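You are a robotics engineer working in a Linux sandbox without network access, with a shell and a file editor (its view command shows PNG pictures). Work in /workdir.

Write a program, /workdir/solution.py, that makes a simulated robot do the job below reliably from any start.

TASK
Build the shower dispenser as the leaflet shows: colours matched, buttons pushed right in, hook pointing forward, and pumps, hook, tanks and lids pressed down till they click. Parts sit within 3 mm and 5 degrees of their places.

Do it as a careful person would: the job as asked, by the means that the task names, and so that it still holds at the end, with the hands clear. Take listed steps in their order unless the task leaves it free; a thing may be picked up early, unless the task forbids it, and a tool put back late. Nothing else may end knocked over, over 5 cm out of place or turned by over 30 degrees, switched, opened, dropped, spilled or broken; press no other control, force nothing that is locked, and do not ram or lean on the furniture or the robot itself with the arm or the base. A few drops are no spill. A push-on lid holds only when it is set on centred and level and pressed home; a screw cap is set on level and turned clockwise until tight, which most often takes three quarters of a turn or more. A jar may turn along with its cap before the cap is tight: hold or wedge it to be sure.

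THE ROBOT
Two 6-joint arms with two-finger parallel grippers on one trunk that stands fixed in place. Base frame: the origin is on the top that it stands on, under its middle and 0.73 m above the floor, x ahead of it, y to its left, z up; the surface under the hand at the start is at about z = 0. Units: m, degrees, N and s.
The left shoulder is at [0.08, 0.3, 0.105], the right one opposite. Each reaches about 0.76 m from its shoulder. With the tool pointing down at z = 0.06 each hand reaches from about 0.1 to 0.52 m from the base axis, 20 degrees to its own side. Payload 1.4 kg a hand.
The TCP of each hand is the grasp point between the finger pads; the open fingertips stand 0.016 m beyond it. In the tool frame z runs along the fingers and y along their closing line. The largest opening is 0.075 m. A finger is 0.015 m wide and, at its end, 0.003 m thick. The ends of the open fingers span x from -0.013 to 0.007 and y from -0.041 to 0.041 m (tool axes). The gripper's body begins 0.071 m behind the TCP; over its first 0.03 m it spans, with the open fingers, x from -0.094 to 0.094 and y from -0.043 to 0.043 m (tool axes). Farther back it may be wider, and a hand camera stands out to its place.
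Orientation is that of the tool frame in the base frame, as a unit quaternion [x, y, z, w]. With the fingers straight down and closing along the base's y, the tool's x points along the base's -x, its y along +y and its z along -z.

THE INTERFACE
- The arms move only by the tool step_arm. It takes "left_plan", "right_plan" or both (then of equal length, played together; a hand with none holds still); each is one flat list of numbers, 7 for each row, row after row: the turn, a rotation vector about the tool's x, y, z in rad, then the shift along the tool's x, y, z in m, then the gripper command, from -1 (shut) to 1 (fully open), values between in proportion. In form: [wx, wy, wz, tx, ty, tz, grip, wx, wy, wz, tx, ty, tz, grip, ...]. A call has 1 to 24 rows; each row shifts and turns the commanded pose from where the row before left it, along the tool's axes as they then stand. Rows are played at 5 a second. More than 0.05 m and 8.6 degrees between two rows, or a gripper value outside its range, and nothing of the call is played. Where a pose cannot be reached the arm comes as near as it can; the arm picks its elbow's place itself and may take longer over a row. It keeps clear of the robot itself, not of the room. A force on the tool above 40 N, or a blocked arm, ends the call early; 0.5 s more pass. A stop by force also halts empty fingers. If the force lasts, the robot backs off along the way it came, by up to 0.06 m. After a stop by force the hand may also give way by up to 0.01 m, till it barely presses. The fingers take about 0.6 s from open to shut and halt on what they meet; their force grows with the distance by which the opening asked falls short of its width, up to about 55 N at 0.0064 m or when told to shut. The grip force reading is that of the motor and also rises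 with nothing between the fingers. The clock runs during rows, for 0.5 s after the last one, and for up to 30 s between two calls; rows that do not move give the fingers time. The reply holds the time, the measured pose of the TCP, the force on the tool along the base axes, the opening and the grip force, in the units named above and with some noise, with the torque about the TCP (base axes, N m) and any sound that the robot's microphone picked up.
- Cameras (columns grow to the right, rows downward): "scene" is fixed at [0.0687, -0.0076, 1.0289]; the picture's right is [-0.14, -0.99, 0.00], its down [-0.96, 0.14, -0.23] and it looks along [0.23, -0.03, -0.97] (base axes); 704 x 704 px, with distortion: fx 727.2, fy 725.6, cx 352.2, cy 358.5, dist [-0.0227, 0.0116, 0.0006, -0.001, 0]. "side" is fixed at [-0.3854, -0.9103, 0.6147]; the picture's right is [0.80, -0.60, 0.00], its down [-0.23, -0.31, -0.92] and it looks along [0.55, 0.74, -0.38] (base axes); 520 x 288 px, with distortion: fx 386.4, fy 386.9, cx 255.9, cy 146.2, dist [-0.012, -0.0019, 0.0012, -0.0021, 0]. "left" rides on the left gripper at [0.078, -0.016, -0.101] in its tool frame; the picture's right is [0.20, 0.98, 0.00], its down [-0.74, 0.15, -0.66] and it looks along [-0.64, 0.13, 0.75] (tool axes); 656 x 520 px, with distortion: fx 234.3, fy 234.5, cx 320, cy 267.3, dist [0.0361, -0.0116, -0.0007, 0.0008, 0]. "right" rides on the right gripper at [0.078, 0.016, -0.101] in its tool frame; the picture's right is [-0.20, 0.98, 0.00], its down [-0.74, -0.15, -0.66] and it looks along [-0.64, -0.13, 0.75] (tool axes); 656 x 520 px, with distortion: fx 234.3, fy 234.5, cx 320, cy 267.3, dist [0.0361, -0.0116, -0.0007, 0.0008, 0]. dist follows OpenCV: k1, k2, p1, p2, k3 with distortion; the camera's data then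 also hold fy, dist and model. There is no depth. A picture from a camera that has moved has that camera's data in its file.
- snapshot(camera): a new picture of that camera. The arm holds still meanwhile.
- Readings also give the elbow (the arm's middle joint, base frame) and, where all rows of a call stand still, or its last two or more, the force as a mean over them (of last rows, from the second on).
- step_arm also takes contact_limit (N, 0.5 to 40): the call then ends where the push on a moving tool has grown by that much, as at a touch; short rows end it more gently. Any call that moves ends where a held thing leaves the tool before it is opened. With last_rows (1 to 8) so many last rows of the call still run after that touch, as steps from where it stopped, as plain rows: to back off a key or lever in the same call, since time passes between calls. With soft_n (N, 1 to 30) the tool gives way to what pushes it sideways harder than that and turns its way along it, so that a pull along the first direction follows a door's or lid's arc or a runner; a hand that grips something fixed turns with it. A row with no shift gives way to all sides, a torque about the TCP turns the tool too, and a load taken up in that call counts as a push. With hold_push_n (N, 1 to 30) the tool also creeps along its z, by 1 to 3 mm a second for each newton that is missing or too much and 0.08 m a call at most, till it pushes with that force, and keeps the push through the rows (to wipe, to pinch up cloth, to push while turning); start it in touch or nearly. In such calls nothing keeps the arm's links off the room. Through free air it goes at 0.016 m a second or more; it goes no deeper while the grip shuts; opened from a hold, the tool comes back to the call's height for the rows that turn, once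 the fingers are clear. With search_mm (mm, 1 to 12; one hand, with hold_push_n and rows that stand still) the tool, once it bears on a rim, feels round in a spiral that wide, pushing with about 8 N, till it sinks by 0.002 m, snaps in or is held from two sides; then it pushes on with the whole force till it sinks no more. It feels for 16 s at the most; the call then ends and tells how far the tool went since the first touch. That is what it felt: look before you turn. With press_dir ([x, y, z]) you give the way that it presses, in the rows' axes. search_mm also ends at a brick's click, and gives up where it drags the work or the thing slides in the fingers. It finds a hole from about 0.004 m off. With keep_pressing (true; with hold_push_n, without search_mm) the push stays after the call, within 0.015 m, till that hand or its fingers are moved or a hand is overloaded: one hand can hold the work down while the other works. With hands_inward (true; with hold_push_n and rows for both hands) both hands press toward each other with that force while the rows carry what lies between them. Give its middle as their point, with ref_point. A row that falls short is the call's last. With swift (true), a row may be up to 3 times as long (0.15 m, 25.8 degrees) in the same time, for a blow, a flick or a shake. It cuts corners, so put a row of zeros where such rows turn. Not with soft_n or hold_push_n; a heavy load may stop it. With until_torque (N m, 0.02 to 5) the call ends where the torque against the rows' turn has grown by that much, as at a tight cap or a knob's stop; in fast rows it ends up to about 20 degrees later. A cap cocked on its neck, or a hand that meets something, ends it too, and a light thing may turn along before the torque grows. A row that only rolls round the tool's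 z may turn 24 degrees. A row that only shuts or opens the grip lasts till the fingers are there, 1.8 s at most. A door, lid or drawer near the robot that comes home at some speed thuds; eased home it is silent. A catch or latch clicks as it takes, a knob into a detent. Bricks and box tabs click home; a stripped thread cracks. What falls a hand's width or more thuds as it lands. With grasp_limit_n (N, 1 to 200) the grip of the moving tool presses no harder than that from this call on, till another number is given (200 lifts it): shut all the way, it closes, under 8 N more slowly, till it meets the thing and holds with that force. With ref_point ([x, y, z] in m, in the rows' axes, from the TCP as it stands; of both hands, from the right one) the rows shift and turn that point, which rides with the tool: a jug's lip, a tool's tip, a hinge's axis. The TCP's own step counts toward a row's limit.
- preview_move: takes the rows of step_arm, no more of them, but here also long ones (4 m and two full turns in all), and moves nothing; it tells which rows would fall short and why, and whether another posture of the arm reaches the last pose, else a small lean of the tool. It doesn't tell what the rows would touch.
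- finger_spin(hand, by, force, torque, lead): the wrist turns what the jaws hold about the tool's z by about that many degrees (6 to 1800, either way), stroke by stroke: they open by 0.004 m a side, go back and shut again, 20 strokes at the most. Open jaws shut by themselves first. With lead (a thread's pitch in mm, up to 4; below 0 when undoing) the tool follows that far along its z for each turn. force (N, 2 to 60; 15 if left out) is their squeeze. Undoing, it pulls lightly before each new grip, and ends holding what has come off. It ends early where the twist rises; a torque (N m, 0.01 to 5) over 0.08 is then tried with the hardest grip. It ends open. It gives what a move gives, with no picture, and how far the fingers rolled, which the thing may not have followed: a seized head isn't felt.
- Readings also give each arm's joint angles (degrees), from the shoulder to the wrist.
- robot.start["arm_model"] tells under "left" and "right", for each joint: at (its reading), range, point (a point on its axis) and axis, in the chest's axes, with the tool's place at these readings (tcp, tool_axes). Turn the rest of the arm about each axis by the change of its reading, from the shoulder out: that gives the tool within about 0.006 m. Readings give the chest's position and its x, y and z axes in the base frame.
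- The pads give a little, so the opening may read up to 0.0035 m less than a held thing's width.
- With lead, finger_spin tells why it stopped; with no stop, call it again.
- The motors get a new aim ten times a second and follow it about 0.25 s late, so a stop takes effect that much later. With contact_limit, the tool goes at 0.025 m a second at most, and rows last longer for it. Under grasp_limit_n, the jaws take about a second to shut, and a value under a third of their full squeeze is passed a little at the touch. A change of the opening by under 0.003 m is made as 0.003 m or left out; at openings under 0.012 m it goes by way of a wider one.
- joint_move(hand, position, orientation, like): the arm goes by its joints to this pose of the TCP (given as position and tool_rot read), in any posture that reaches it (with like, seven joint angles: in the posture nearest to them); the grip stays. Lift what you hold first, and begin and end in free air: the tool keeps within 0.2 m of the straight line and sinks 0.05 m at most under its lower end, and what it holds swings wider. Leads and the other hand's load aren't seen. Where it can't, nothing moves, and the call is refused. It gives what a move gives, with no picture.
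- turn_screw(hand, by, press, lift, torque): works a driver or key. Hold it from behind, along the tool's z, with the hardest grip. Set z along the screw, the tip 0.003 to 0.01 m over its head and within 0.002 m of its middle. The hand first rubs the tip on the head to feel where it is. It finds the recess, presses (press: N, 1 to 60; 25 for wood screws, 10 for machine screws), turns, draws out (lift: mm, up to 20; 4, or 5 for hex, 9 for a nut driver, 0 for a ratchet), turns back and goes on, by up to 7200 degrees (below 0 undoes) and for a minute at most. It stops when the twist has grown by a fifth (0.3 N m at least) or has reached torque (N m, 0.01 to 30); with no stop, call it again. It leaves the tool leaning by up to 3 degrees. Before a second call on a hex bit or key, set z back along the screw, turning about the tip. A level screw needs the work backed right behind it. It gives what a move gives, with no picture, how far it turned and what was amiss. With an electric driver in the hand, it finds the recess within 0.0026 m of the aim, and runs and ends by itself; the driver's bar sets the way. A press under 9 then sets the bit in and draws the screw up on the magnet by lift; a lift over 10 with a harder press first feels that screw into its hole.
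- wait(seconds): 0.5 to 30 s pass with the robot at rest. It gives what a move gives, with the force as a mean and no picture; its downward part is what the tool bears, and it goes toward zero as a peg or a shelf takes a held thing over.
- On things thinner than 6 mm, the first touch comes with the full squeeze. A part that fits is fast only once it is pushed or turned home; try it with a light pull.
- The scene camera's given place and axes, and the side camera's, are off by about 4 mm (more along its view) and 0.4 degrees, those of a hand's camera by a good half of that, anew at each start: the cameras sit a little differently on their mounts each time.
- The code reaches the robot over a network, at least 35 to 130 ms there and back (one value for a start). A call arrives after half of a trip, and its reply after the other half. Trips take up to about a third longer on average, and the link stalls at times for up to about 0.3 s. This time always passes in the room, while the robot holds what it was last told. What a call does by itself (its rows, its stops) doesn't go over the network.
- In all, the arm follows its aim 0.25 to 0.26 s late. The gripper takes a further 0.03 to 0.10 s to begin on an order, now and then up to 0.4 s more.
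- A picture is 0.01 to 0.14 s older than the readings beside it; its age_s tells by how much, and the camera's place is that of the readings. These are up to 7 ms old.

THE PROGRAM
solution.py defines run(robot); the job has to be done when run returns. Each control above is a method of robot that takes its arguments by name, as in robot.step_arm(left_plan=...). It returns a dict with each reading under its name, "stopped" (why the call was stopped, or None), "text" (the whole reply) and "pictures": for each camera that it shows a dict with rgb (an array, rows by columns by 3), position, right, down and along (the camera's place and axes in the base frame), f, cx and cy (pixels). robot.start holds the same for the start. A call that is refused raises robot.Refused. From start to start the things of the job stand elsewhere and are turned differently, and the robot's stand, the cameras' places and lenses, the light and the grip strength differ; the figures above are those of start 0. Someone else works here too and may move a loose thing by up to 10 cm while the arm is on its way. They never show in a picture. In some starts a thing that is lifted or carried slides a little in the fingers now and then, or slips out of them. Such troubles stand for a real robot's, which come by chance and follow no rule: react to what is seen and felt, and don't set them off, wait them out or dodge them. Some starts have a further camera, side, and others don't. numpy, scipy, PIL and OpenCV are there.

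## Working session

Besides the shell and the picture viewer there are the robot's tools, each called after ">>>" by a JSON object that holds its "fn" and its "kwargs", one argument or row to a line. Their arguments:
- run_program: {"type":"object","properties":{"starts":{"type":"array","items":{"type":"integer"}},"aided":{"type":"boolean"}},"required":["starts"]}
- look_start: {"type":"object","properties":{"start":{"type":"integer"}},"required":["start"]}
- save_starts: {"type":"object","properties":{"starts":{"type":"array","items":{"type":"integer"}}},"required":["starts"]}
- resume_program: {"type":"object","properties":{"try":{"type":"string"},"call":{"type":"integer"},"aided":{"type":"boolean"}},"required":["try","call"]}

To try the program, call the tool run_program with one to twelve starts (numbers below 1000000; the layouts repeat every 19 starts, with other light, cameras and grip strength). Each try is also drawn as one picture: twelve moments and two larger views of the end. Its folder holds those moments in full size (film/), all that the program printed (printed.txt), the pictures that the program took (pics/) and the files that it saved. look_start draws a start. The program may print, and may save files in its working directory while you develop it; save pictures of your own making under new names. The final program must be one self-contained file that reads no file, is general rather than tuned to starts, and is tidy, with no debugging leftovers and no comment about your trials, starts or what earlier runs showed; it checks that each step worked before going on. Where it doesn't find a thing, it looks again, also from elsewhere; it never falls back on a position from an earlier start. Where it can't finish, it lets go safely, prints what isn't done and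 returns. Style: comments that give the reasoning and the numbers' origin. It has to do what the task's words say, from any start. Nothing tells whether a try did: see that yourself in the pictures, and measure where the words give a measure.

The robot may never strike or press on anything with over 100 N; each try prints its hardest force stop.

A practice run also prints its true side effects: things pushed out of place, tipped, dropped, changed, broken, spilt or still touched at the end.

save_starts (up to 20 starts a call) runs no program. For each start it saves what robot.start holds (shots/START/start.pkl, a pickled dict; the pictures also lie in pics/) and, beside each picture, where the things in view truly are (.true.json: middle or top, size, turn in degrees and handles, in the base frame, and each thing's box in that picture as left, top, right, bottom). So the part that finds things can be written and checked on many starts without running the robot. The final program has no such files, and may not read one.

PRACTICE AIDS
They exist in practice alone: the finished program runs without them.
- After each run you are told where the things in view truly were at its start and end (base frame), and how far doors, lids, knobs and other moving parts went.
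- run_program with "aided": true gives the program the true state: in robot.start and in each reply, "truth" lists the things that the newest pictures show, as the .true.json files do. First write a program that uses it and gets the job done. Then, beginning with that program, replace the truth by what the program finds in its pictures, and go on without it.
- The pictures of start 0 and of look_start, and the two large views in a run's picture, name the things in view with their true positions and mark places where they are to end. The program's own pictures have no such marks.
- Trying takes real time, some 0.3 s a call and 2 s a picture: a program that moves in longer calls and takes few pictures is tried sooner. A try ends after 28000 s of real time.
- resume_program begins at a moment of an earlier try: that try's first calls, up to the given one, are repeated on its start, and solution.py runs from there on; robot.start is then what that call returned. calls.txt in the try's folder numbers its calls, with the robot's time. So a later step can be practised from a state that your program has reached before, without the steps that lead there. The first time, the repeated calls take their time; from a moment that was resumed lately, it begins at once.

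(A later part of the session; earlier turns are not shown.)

View /workdir/v/m0.png

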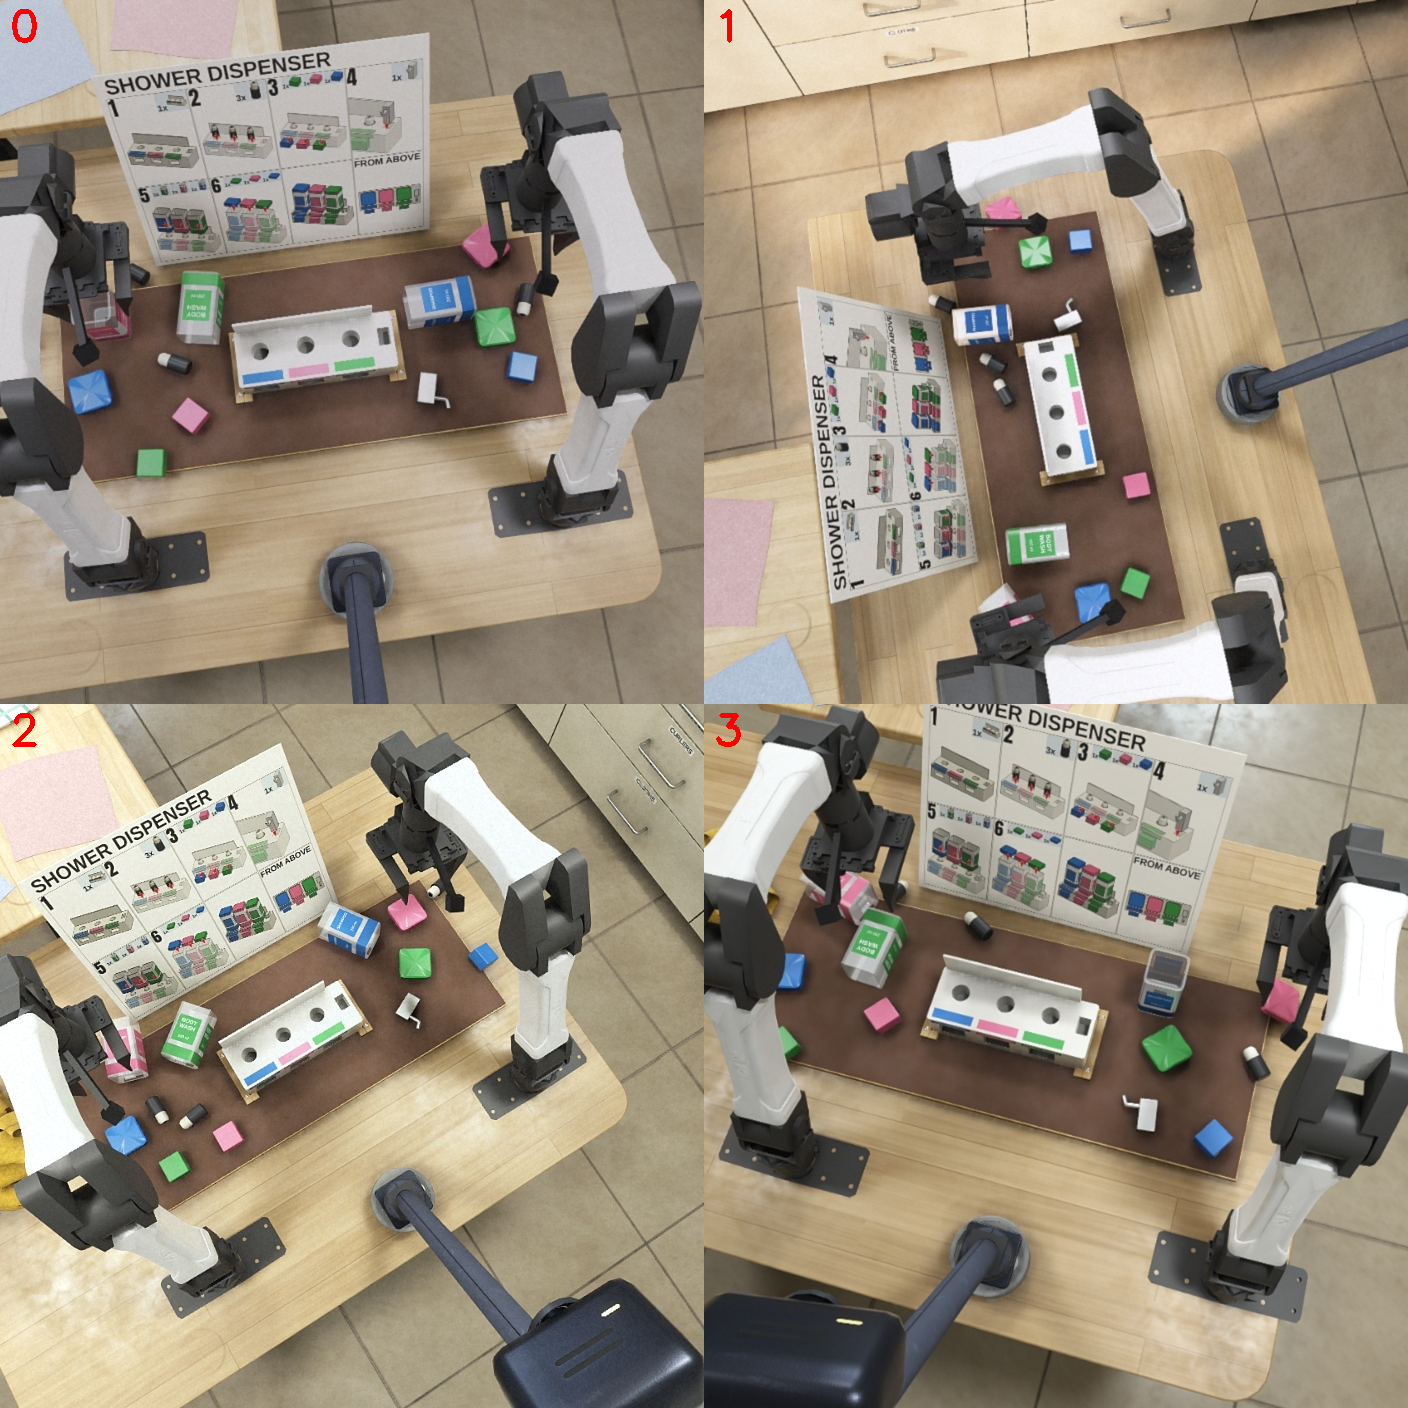

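View /workdir/v/m1.png

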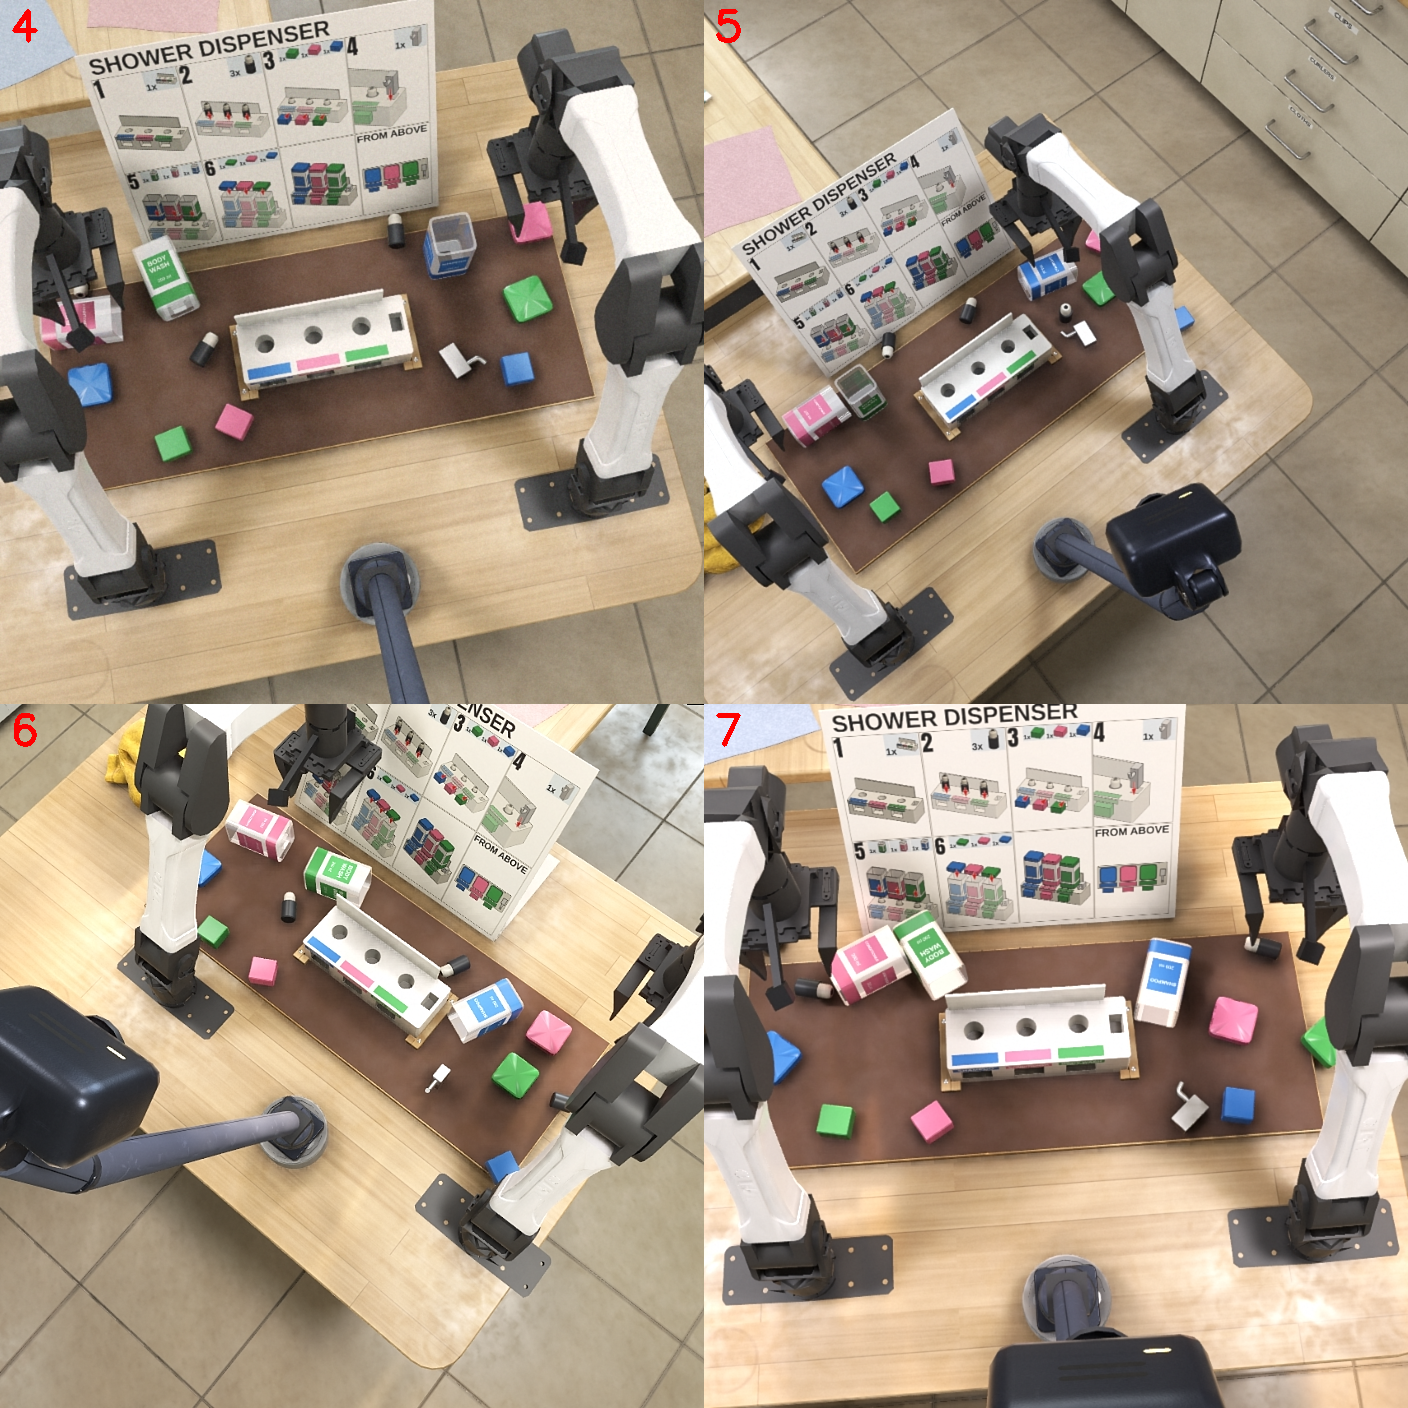

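View /workdir/v/m2.png

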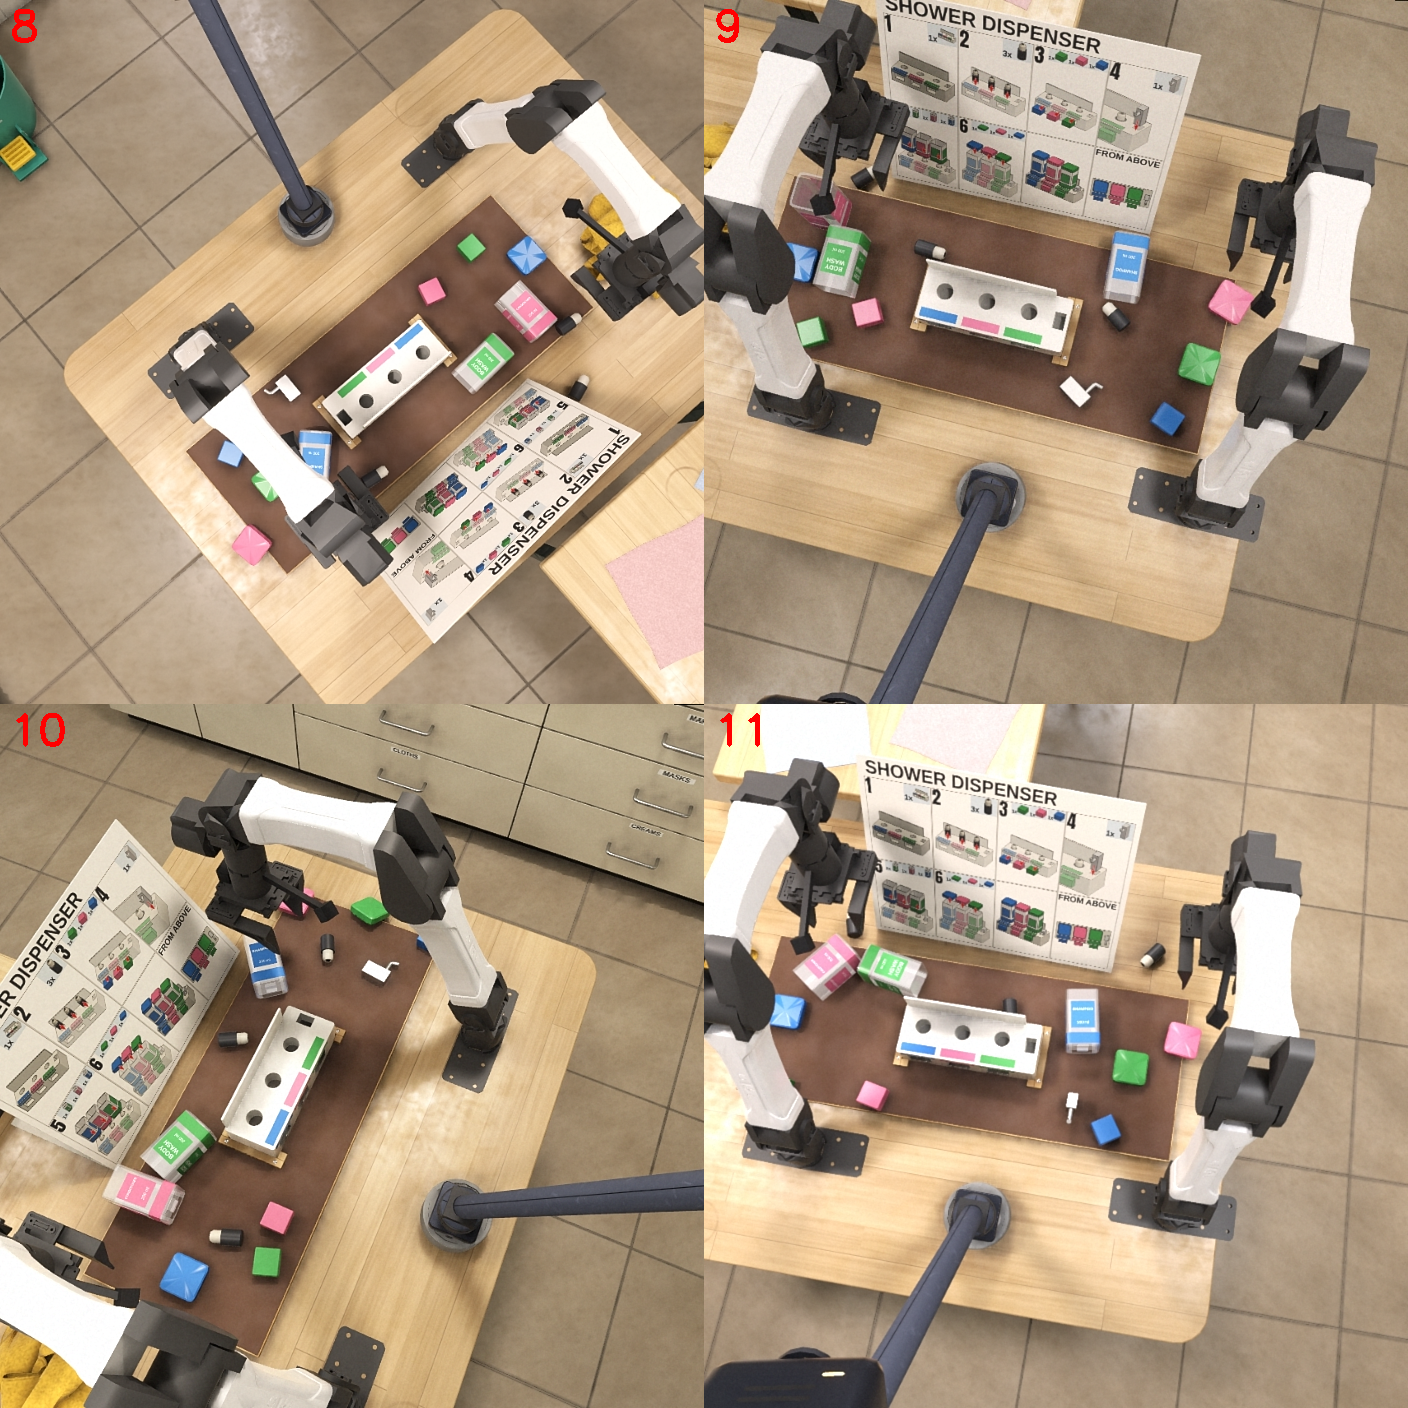

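View /workdir/v/m3.png

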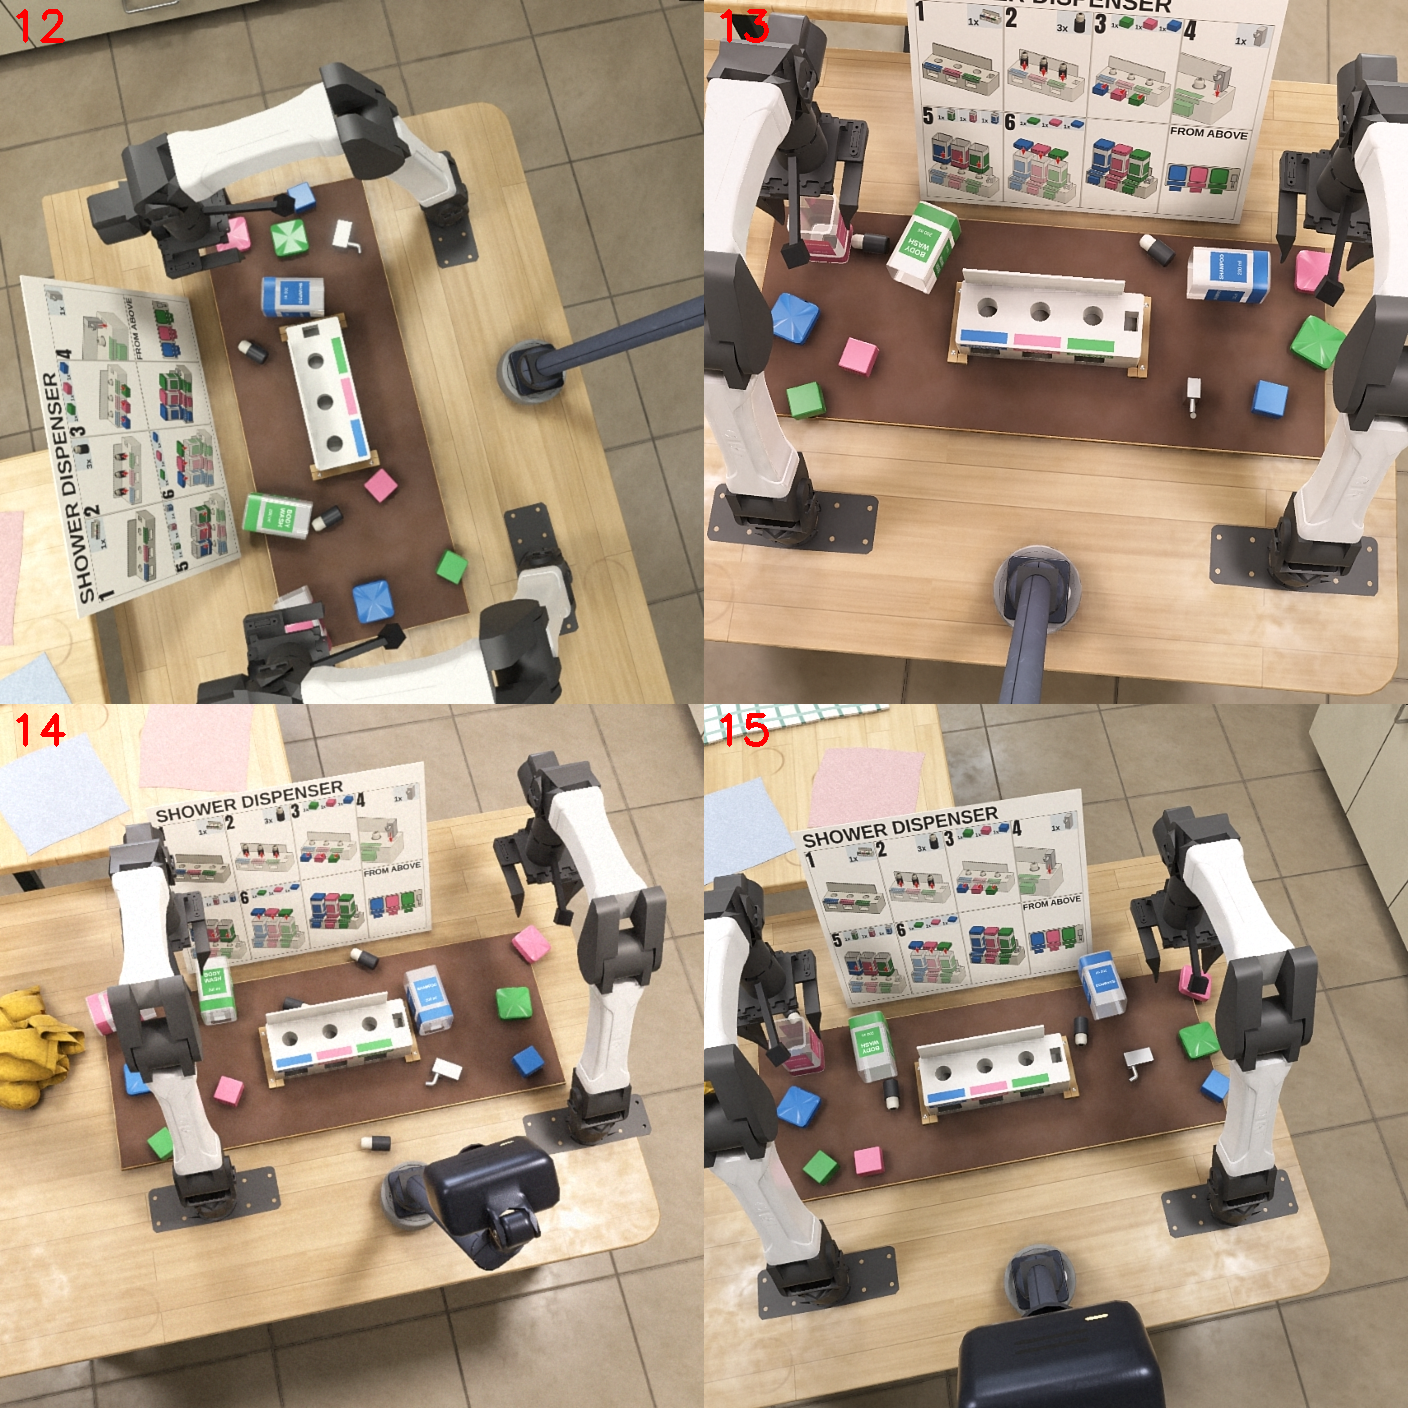

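View /workdir/v/m4.png

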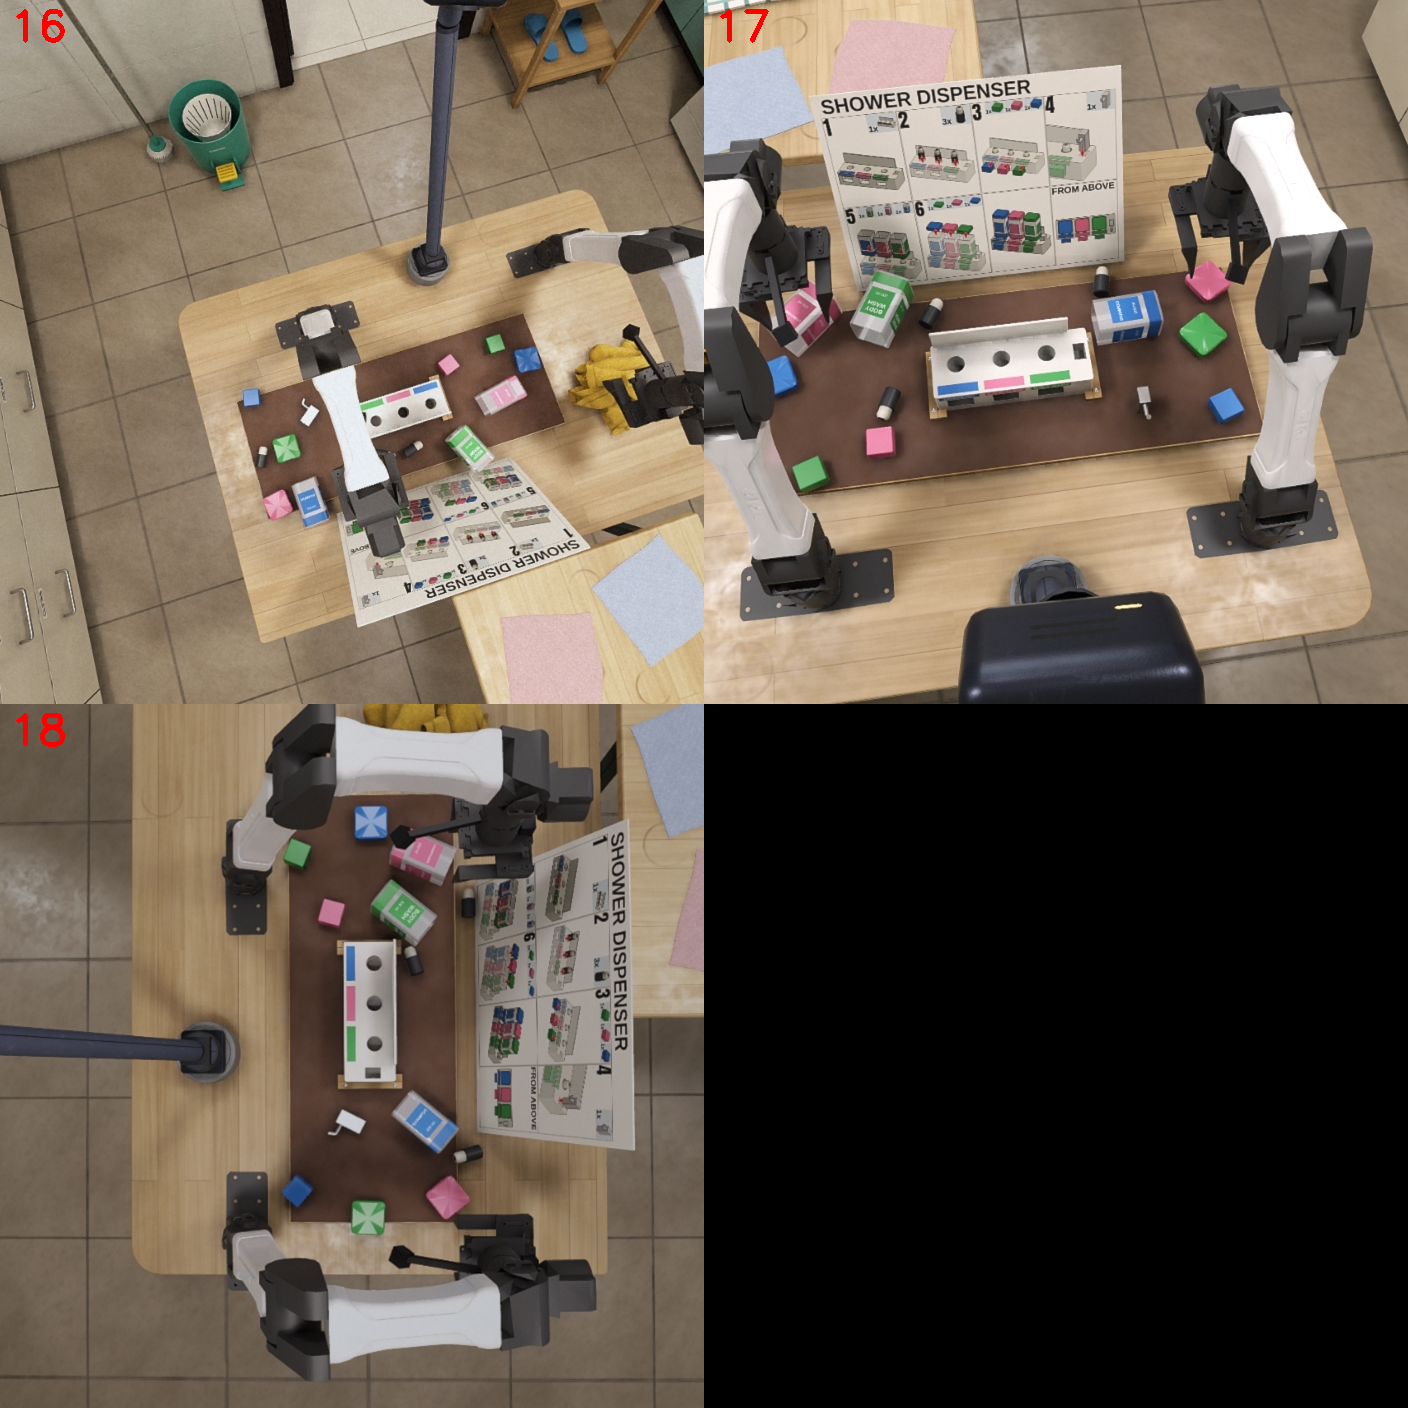

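```bash
cd /workdir
cat > solution.py <<'EOF'
import os, sys, time, pickle
import numpy as np
from scipy.spatial.transform import Rotation as Rot
def pose(r,h):
    T=np.eye(4);T[:3,:3]=Rot.from_quat(r[h+'_tool_rot']).as_matrix();T[:3,3]=r[h+'_position'];return T
def run(robot):
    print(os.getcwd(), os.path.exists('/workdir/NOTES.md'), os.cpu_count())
    t=time.time(); a=np.random.rand(600,600); 
    for _ in range(10): a@a
    print('mm',time.time()-t)
    print(robot.start.keys())
    def show(tag,r):
        print(tag, r['time'], r['left_position'], r['left_tool_rot'], r['left_wrist_force'], r['left_joint angles'], r['stopped'], list(r.get('pictures',{})))
    r=robot.step_arm(left_plan=[0,0,0,0,0,-0.03,1]*4, right_plan=[0,0,0,0,0,-0.03,1]*4); show('up',r); print(r['text']); print(r.keys())
    for i in range(3):
        r=robot.step_arm(left_plan=[0,0,0,0,0,0,1]); show('zero',r)
    for ax in range(3):
        for s in (1,-1):
            for i in range(6):
                row=[0,0,0,0,0,0,1]; row[3+ax]=0.002*s
                r=robot.step_arm(left_plan=row); show(f'ax{ax} {s}',r)
    r=robot.preview_move(left_plan=[0,0,0,0,0,-0.3,1]); print(r)
    r=robot.preview_move(left_plan=[0,0,2.5,0,0,0,1]); print(r)
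    r=robot.snapshot(camera='left'); print(r.keys(), r['text'], r.get('truth'))
    r=robot.wait(seconds=1); print(r.keys(), r['text'])
EOF
```

```text
(no output)
```

>>> {"fn": "run_program", "kwargs": {
  "starts": [0],
  "aided": true
}}

```text
start 0: the program ran to its end; ended at 32 s after 44 calls; force stops 0; side effects: none; picture: runs/002_start0/film.png
truly, at the start (base frame, m): blue push button middle [0.257, -0.278, 0.023], turned 70.0 degrees; pink push button middle [0.255, 0.2, 0.023], turned 135.0 degrees; green push button middle [0.196, 0.261, 0.023], turned 82.0 degrees; pump unit middle [0.488, 0.269, 0.012], turned 53.0 degrees; blue shampoo tank middle [0.366, -0.174, 0.039], turned 85.0 degrees; blue tank lid middle [0.31, 0.34, 0.021], turned -80.0 degrees; pump unit middle [0.336, 0.217, 0.024], turned 64.0 degrees; pink conditioner tank middle [0.412, 0.305, 0.06], turned -90.0 degrees; pink tank lid middle [0.448, -0.261, 0.021], turned -148.0 degrees; pump unit middle [0.356, -0.303, 0.024], turned 158.0 degrees; green body wash tank middle [0.408, 0.168, 0.039], turned 168.0 degrees; green tank lid middle [0.322, -0.25, 0.021], turned -90.0 degrees; flannel hook middle [0.242, -0.149, 0.02], turned -110.0 degrees; small yellow t-shirt middle [0.407, 0.529, 0.028], its own corners (two of the hem, then the upper outer ends) [[0.344, 0.547, 0.002], [0.373, 0.46, 0.002], [0.403, 0.433, 0.001], [0.363, 0.611, 0.001]], the middle of its top edge [0.507, 0.508, 0.002], 20% lying open; brown work board middle [0.322, 0.025, 0.01], turned -90.0 degrees; dispenser body middle [0.318, 0.012, 0.057], turned -90.0 degrees
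truly, at the end (base frame, m): blue push button middle [0.257, -0.278, 0.023], turned 70.0 degrees; pink push button middle [0.255, 0.2, 0.023], turned 135.0 degrees; green push button middle [0.196, 0.261, 0.023], turned 82.0 degrees; pump unit middle [0.488, 0.269, 0.012], turned 53.0 degrees; blue shampoo tank middle [0.366, -0.174, 0.039], turned 85.0 degrees; blue tank lid middle [0.31, 0.34, 0.021], turned -80.0 degrees; pump unit middle [0.336, 0.217, 0.024], turned 64.0 degrees; pink conditioner tank middle [0.412, 0.305, 0.06], turned -90.0 degrees; pink tank lid middle [0.448, -0.261, 0.021], turned -148.0 degrees; pump unit middle [0.356, -0.303, 0.024], turned 158.0 degrees; green body wash tank middle [0.408, 0.168, 0.039], turned 168.0 degrees; green tank lid middle [0.322, -0.25, 0.021], turned -90.0 degrees; flannel hook middle [0.242, -0.149, 0.02], turned -110.0 degrees; small yellow t-shirt middle [0.407, 0.529, 0.028], its own corners (two of the hem, then the upper outer ends) [[0.344, 0.547, 0.002], [0.373, 0.46, 0.002], [0.403, 0.433, 0.001], [0.363, 0.611, 0.001]], the middle of its top edge [0.507, 0.508, 0.002], 20% lying open; dispenser body middle [0.318, 0.012, 0.057], turned -90.0 degrees; brown work board middle [0.322, 0.025, 0.01], turned -90.0 degrees
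 0.018], 'yaw': -148.0, 'tilt': 0, 'foot_top_z': [0.012, 0.03]}, {'name': 'pump unit', 'centre': [0.356, -0.303, 0.024], 'size': [0.024, 0.024, 0.046], 'yaw': 158.0, 'tilt': 90, 'foot_top_z': [0.012, 0.036]}, {'name': 'green body wash tank', 'centre': [0.408, 0.168, 0.039], 'size': [0.054, 0.054, 0.095], 'yaw': 168.0, 'tilt': 90, 'foot_top_z': [0.012, 0.066]}, {'name': 'green tank lid', 'centre': [0.322, -0.25, 0.021], 'size': [0.054, 0.054, 0.018], 'yaw': -90.0, 'tilt': 0, 'foot_top_z': [0.012, 0.03]}, {'name': 'flannel hook', 'centre': [0.242, -0.149, 0.02], 'size': [0.016, 0.049, 0.047], 'yaw': -110.0, 'tilt': 90, 'foot_top_z': [0.012, 0.028]}, {'name': 'small yellow t-shirt', 'centre': [0.407, 0.529, 0.028], 'corners': [[0.412, 0.629, 0.038], [0.316, 0.607, 0.013], [0.391, 0.418, 0.011], [0.524, 0.481, 0.007]], 'top_z': 0.073, 'own_corners': [[0.344, 0.547, 0.002], [0.373, 0.46, 0.002], [0.403, 0.433, 0.001], [0.363, 0.611, 0.001]], 'lies_open': 0.2, 'neck': [0.507, 0.508, 0.002]}, {'name': 'dispenser body', 'centre': [0.318, 0.012, 0.057], 'size': [0.222, 0.081, 0.09], 'yaw': -90.0, 'tilt': 0, 'foot_top_z': [0.012, 0.102]}, {'name': 'brown work board', 'centre': [0.322, 0.025, 0.01], 'size': [0.72, 0.28, 0.02], 'yaw': -90.0, 'tilt': 0, 'foot_top_z': [0.0, 0.02]}]
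dict_keys(['stopped', 'text', 'time', 'left_position', 'left_tool_rot', 'left_wrist_force', 'left_mean force', 'left_torque', 'left_finger_gap', 'left_grip_force', 'left_joint angles', 'left_elbow', 'right_position', 'right_tool_rot', 'right_wrist_force', 'right_mean force', 'right_torque', 'right_finger_gap', 'right_grip_force', 'right_joint angles', 'right_elbow', 'chest position', 'chest axes', 'truth', 'pictures']) time: 32.1
left_position: [0.3972, 0.2964, 0.1504]
left_tool_rot: [0.0, 1.0, -0.004, -0.003]
left_wrist_force: [-4.9, -0.3, -2.6]
left_mean force: [-5.0, 0.54, -2.61]
left_torque: [-0.01, -0.08, -0.04]
left_finger_gap: 0.0751
left_grip_force: 0.1
left_joint angles: [0.4, 25.7, 0.0, 67.1, 87.4, 89.6, 0.4]
left_elbow: [0.195, 0.299, 0.343]
right_position: [0.3992, -0.2933, 0.1479]
right_tool_rot: [-0.005, 1.0, 0.007, -0.004]
right_wrist_force: [-2.0, 0.4, -1.0]
right_mean force: [-2.06, -0.21, -1.24]
right_torque: [0.07, -0.06, 0.0]
right_finger_gap: 0.0751
right_grip_force: 0.1
right_joint angles: [0.7, 26.4, 0.0, 66.8, 87.3, 89.2, 0.2]
right_elbow: [0.1969, -0.2981, 0.3421]
chest position: [-0.0001, 0.0001, 0.105]
chest axes: [[1.0, 0.0, 0.0], [0.0, 1.0, 0.0], [0.0, 0.0, 1.0]]
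```

```bash
cd /workdir; ls runs/002_start0 runs/002_start0/*/ | head -40; cut -c1-420 runs/002_start0/printed.txt | grep -v "^right_\|^chest" | head -90; head -5 runs/002_start0/calls.txt
```

```text
runs/002_start0:
calls.txt
film
film.png
pics
printed.txt
solution.py

runs/002_start0/film/:
00_0s.png
01_6s.png
02_6s.png
03_11s.png
04_16s.png
05_16s.png
06_21s.png
07_21s.png
08_27s.png
09_32s.png
10_32s.png
11_32s.png

runs/002_start0/pics/:
000_left.json
000_left.png
000_right.json
000_right.png
000_scene.json
000_scene.png
000_side.json
000_side.png
048_left.json
048_left.png
/workdir/runs/002_start0 True 2
mm 0.05797123908996582
dict_keys(['stopped', 'text', 'time', 'left_position', 'left_tool_rot', 'left_wrist_force', 'left_torque', 'left_finger_gap', 'left_grip_force', 'left_joint angles', 'left_elbow', 'right_position', 'right_tool_rot', 'right_wrist_force', 'right_torque', 'right_finger_gap', 'right_grip_force', 'right_joint angles', 'right_elbow', 'chest position', 'chest axes', 'truth', 'pictures', 'arm_model'])
up 1.0 [0.3946, 0.2953, 0.1518] [-0.001, 1.0, -0.003, -0.003] [-6.4, 0.3, -3.7] [0.5, 25.3, 0.0, 67.5, 87.6, 89.6, 0.7] None []
time: 1.0
left_position: [0.3946, 0.2953, 0.1518]
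left_tool_rot: [-0.001, 1.0, -0.003, -0.003]
left_wrist_force: [-6.4, 0.3, -3.7]
left_torque: [-0.03, -0.07, 0.03]
left_finger_gap: 0.0751
left_grip_force: 0.2
left_joint angles: [0.5, 25.3, 0.0, 67.5, 87.6, 89.6, 0.7]
left_elbow: [0.193, 0.299, 0.344]
left hand out of reach, approached as far as the arm can: row 2 (row 2: joint 4 at its end (1 is at the shoulder); short by 0.025 m and 0.0 degrees)
right hand out of reach, approached as far as the arm can: row 2 (row 2: joint 4 at its end (1 is at the shoulder); short by 0.033 m and 0.0 degrees)
left joints allow a turn about the tool's z of: [120.0, -120.0]
right joints allow a turn about the tool's z of: [120.0, -120.0]
dict_keys(['stopped', 'text', 'time', 'left_position', 'left_tool_rot', 'left_wrist_force', 'left_torque', 'left_finger_gap', 'left_grip_force', 'left_joint angles', 'left_elbow', 'left hand out of reach, approached as far as the arm can', 'right_position', 'right_tool_rot', 'right_wrist_force', 'right_torque', 'right_finger_gap', 'right_grip_force', 'right_joint angles', 'right_elbow', 'right hand out of reach, appr
zero 1.8 [0.3948, 0.2953, 0.1518] [-0.001, 1.0, -0.004, -0.003] [-5.9, 0.6, -2.1] [0.5, 25.3, 0.0, 67.5, 87.5, 89.6, 0.7] None []
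zero 2.5 [0.3948, 0.2953, 0.1519] [-0.001, 1.0, -0.004, -0.003] [-5.0, -0.4, -3.1] [0.5, 25.3, 0.0, 67.5, 87.5, 89.6, 0.7] None []
zero 3.3 [0.3948, 0.2953, 0.1519] [-0.001, 1.0, -0.004, -0.003] [-5.8, 0.1, -3.7] [0.5, 25.3, 0.0, 67.5, 87.5, 89.6, 0.7] None []
ax0 1 4.0 [0.3949, 0.2952, 0.1519] [-0.001, 1.0, -0.004, -0.003] [-0.6, -0.1, -0.9] [0.6, 25.2, 0.0, 67.5, 87.5, 89.6, 0.7] None []
ax0 1 4.8 [0.3937, 0.2952, 0.1505] [-0.001, 1.0, -0.004, -0.005] [3.7, 0.7, 2.7] [0.5, 25.2, 0.0, 68.0, 87.4, 89.6, 0.6] None []
ax0 1 5.5 [0.3921, 0.295, 0.1491] [-0.001, 1.0, -0.003, -0.009] [4.6, 0.2, 2.3] [0.5, 25.2, 0.0, 68.4, 87.4, 89.6, 0.6] None []
ax0 1 6.3 [0.3892, 0.2957, 0.1468] [-0.002, 1.0, -0.003, -0.014] [10.3, 0.0, 3.3] [0.4, 24.9, 0.0, 69.4, 87.3, 89.6, 0.6] None []
ax0 1 7.0 [0.3869, 0.2954, 0.1458] [-0.001, 1.0, -0.003, -0.016] [6.6, 0.0, 2.9] [0.5, 24.4, 0.0, 70.4, 87.0, 89.6, 0.6] None []
ax0 1 7.8 [0.386, 0.295, 0.1468] [-0.001, 1.0, -0.004, -0.015] [7.6, -0.7, 3.5] [0.6, 24.1, 0.0, 70.6, 87.0, 89.6, 0.6] None []
ax0 -1 8.5 [0.3853, 0.2947, 0.147] [0.0, 1.0, -0.003, -0.016] [-1.4, 0.0, -1.3] [0.6, 24.0, 0.0, 70.7, 87.0, 89.6, 0.7] None []
ax0 -1 9.2 [0.3868, 0.2948, 0.1481] [-0.001, 1.0, -0.003, -0.012] [-3.3, -0.5, -1.5] [0.6, 24.1, 0.0, 70.3, 87.0, 89.6, 0.7] None []
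ax0 -1 10.0 [0.3896, 0.2951, 0.151] [-0.001, 1.0, -0.004, -0.005] [-4.9, 0.1, -3.0] [0.6, 24.1, 0.0, 69.4, 87.1, 89.6, 0.7] None []
ax0 -1 10.8 [0.3919, 0.2952, 0.1498] [-0.001, 1.0, -0.004, -0.005] [-5.6, 0.2, -2.6] [0.5, 24.8, 0.0, 68.8, 87.1, 89.6, 0.7] None []
ax0 -1 11.5 [0.394, 0.2945, 0.1499] [0.0, 1.0, -0.003, -0.004] [-2.1, 0.0, -0.9] [0.7, 25.1, 0.0, 68.2, 87.1, 89.6, 0.7] None []
ax0 -1 12.2 [0.3962, 0.2942, 0.1501] [0.0, 1.0, -0.003, -0.004] [-10.2, -0.1, -5.5] [0.7, 25.6, 0.0, 67.5, 87.3, 89.6, 0.7] None []
ax1 1 13.0 [0.3963, 0.2955, 0.1501] [-0.002, 1.0, -0.004, -0.003] [-3.7, -0.3, -2.7] [0.5, 25.6, 0.0, 67.4, 87.3, 89.6, 0.6] None []
ax1 1 13.7 [0.3965, 0.2981, 0.1501] [-0.003, 1.0, -0.004, -0.003] [-5.1, -0.9, -3.1] [0.1, 25.6, 0.0, 67.4, 87.3, 89.6, 0.3] None []
ax1 1 14.5 [0.3968, 0.3003, 0.1514] [-0.003, 1.0, -0.004, -0.003] [-4.8, -0.3, -2.8] [-0.3, 25.7, 0.0, 67.0, 87.6, 89.6, 0.0] None []
ax1 1 15.2 [0.3967, 0.3017, 0.1517] [-0.003, 1.0, -0.004, -0.003] [-5.3, -0.6, -2.9] [-0.4, 25.7, 0.0, 67.0, 87.6, 89.6, -0.1] None []
ax1 1 16.0 [0.3969, 0.3038, 0.1516] [-0.003, 1.0, -0.004, -0.002] [-2.7, 0.6, -2.8] [-0.8, 25.7, 0.0, 67.0, 87.6, 89.6, -0.5] None []
ax1 1 16.7 [0.3968, 0.3052, 0.1516] [-0.002, 1.0, -0.003, -0.002] [-3.5, -1.0, -1.9] [-1.0, 25.7, 0.0, 66.9, 87.6, 89.6, -0.7] None []
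ax1 -1 17.5 [0.3969, 0.3048, 0.1516] [-0.002, 1.0, -0.003, -0.002] [-2.2, -0.8, -2.6] [-0.9, 25.7, 0.0, 67.0, 87.6, 89.6, -0.7] None []
ax1 -1 18.2 [0.3968, 0.3037, 0.1517] [0.0, 1.0, -0.003, -0.002] [-4.7, 1.1, -1.8] [-0.7, 25.7, 0.0, 66.9, 87.6, 89.6, -0.7] None []
ax1 -1 19.0 [0.3969, 0.3032, 0.1517] [0.0, 1.0, -0.003, -0.002] [-3.5, 1.5, -2.2] [-0.6, 25.7, 0.0, 66.9, 87.6, 89.6, -0.6] None []
ax1 -1 19.7 [0.3969, 0.3008, 0.1519] [0.0, 1.0, -0.003, -0.002] [-2.7, 0.4, -1.0] [-0.3, 25.7, 0.0, 67.0, 87.6, 89.6, -0.3] None []
ax1 -1 20.5 [0.3968, 0.2983, 0.1514] [0.0, 1.0, -0.003, -0.003] [-3.9, 0.8, -1.9] [0.1, 25.7, 0.0, 66.9, 87.6, 89.6, 0.1] None []
ax1 -1 21.2 [0.397, 0.2971, 0.1515] [0.0, 1.0, -0.003, -0.002] [-4.2, 0.1, -1.1] [0.3, 25.7, 0.0, 66.9, 87.6, 89.6, 0.3] None []
ax2 1 22.0 [0.3973, 0.2971, 0.1515] [0.0, 1.0, -0.003, -0.001] [3.7, 0.6, 2.2] [0.3, 25.7, 0.0, 67.0, 87.5, 89.6, 0.3] None []
ax2 1 22.7 [0.3969, 0.297, 0.1501] [0.0, 1.0, -0.003, -0.003] [6.2, 0.9, 4.5] [0.3, 25.6, 0.0, 67.4, 87.3, 89.6, 0.3] None []
ax2 1 23.5 [0.3966, 0.297, 0.1487] [0.0, 1.0, -0.004, -0.003] [0.2, 0.9, 1.4] [0.3, 25.7, 0.0, 67.6, 87.1, 89.6, 0.3] None []
ax2 1 24.4 [0.3967, 0.2974, 0.1477] [-0.001, 1.0, -0.004, -0.003] [5.9, 0.9, 3.5] [0.2, 25.7, 0.0, 67.9, 86.9, 89.6, 0.3] None []
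ax2 1 25.1 [0.3968, 0.2969, 0.1437] [0.0, 1.0, -0.003, -0.006] [1.9, 0.1, 1.2] [0.3, 25.7, 0.0, 68.8, 86.1, 89.6, 0.3] None []
ax2 1 25.9 [0.3963, 0.297, 0.1406] [0.0, 1.0, -0.003, -0.007] [2.7, 0.6, 2.5] [0.2, 25.6, 0.0, 69.7, 85.5, 89.6, 0.3] None []
ax2 -1 26.6 [0.3961, 0.2969, 0.1407] [0.0, 1.0, -0.003, -0.008] [-1.0, 0.6, -0.5] [0.3, 25.7, 0.0, 69.6, 85.6, 89.6, 0.3] None []
ax2 -1 27.4 [0.3962, 0.2972, 0.1414] [0.0, 1.0, -0.003, -0.008] [-4.7, 0.8, -2.5] [0.3, 25.7, 0.0, 69.4, 85.7, 89.6, 0.3] None []
ax2 -1 28.1 [0.3966, 0.2967, 0.143] [0.0, 1.0, -0.004, -0.006] [-3.3, 1.0, -1.8] [0.3, 25.7, 0.0, 68.9, 86.0, 89.6, 0.4] None []
ax2 -1 28.9 [0.3972, 0.2965, 0.1461] [0.0, 1.0, -0.003, -0.004] [-4.9, 0.8, -2.9] [0.3, 25.7, 0.0, 68.2, 86.6, 89.6, 0.4] None []
ax2 -1 29.6 [0.3967, 0.2966, 0.1482] [0.0, 1.0, -0.003, -0.004] [-5.0, 1.3, -3.2] [0.3, 25.7, 0.0, 67.7, 87.1, 89.6, 0.4] None []
ax2 -1 30.4 [0.3971, 0.2964, 0.1504] [-0.001, 1.0, -0.004, -0.003] [-4.8, 0.6, -2.6] [0.4, 25.7, 0.0, 67.2, 87.4, 89.6, 0.4] None []
{'stopped': None, 'text': 'left hand would fall short: row 1 (row 1: joint 4 at its end (1 is at the shoulder); short by 0.3 m and 0.0 degrees; no clear posture reaches the last pose from here)', 'left hand would fall short': 'row 1 (row 1: joint 4 at its end (1 is at the shoulder); short by 0.3 m and 0.0 degrees; no clear posture reaches the last pose from here)', 'truth': [{'name': 'blue push button', 'centre': [0.
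{'stopped': None, 'text': 'left hand would fall short: row 1 (row 1: joint 6 at its end (1 is at the shoulder); short by 0.003 m and 17.0 degrees; no clear posture reaches the last pose from here)', 'left hand would fall short': 'row 1 (row 1: joint 6 at its end (1 is at the shoulder); short by 0.003 m and 17.0 degrees; no clear posture reaches the last pose from here)', 'truth': [{'name': 'blue push button', 'centre
dict_keys(['stopped', 'text', 'taken', 'truth', 'pictures']) taken [{'name': 'blue push button', 'centre': [0.257, -0.278, 0.023], 'size': [0.036, 0.038, 0.022], 'yaw': 70.0, 'tilt': 0, 'foot_top_z': [0.012, 0.034]}, {'name': 'pink push button', 'centre': [0.255, 0.2, 0.023], 'size': [0.036, 0.038, 0.022], 'yaw': 135.0, 'tilt': 0, 'foot_top_z': [0.012, 0.034]}, {'name': 'green push button', 'centre': [0.196, 0.261, 0
dict_keys(['stopped', 'text', 'time', 'left_position', 'left_tool_rot', 'left_wrist_force', 'left_mean force', 'left_torque', 'left_finger_gap', 'left_grip_force', 'left_joint angles', 'left_elbow', 'right_position', 'right_tool_rot', 'right_wrist_force', 'right_mean force', 'right_torque', 'right_finger_gap', 'right_grip_force', 'right_joint angles', 'right_elbow', 'chest position', 'chest axes', 'truth', 'pictures'
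left_position: [0.3972, 0.2964, 0.1504]
left_tool_rot: [0.0, 1.0, -0.004, -0.003]
left_wrist_force: [-4.9, -0.3, -2.6]
left_mean force: [-5.0, 0.54, -2.61]
left_torque: [-0.01, -0.08, -0.04]
left_finger_gap: 0.0751
left_grip_force: 0.1
left_joint angles: [0.4, 25.7, 0.0, 67.1, 87.4, 89.6, 0.4]
left_elbow: [0.195, 0.299, 0.343]
1 1.0 s step_arm
2 1.8 s step_arm
3 2.5 s step_arm
4 3.3 s step_arm
5 4.0 s step_arm
```

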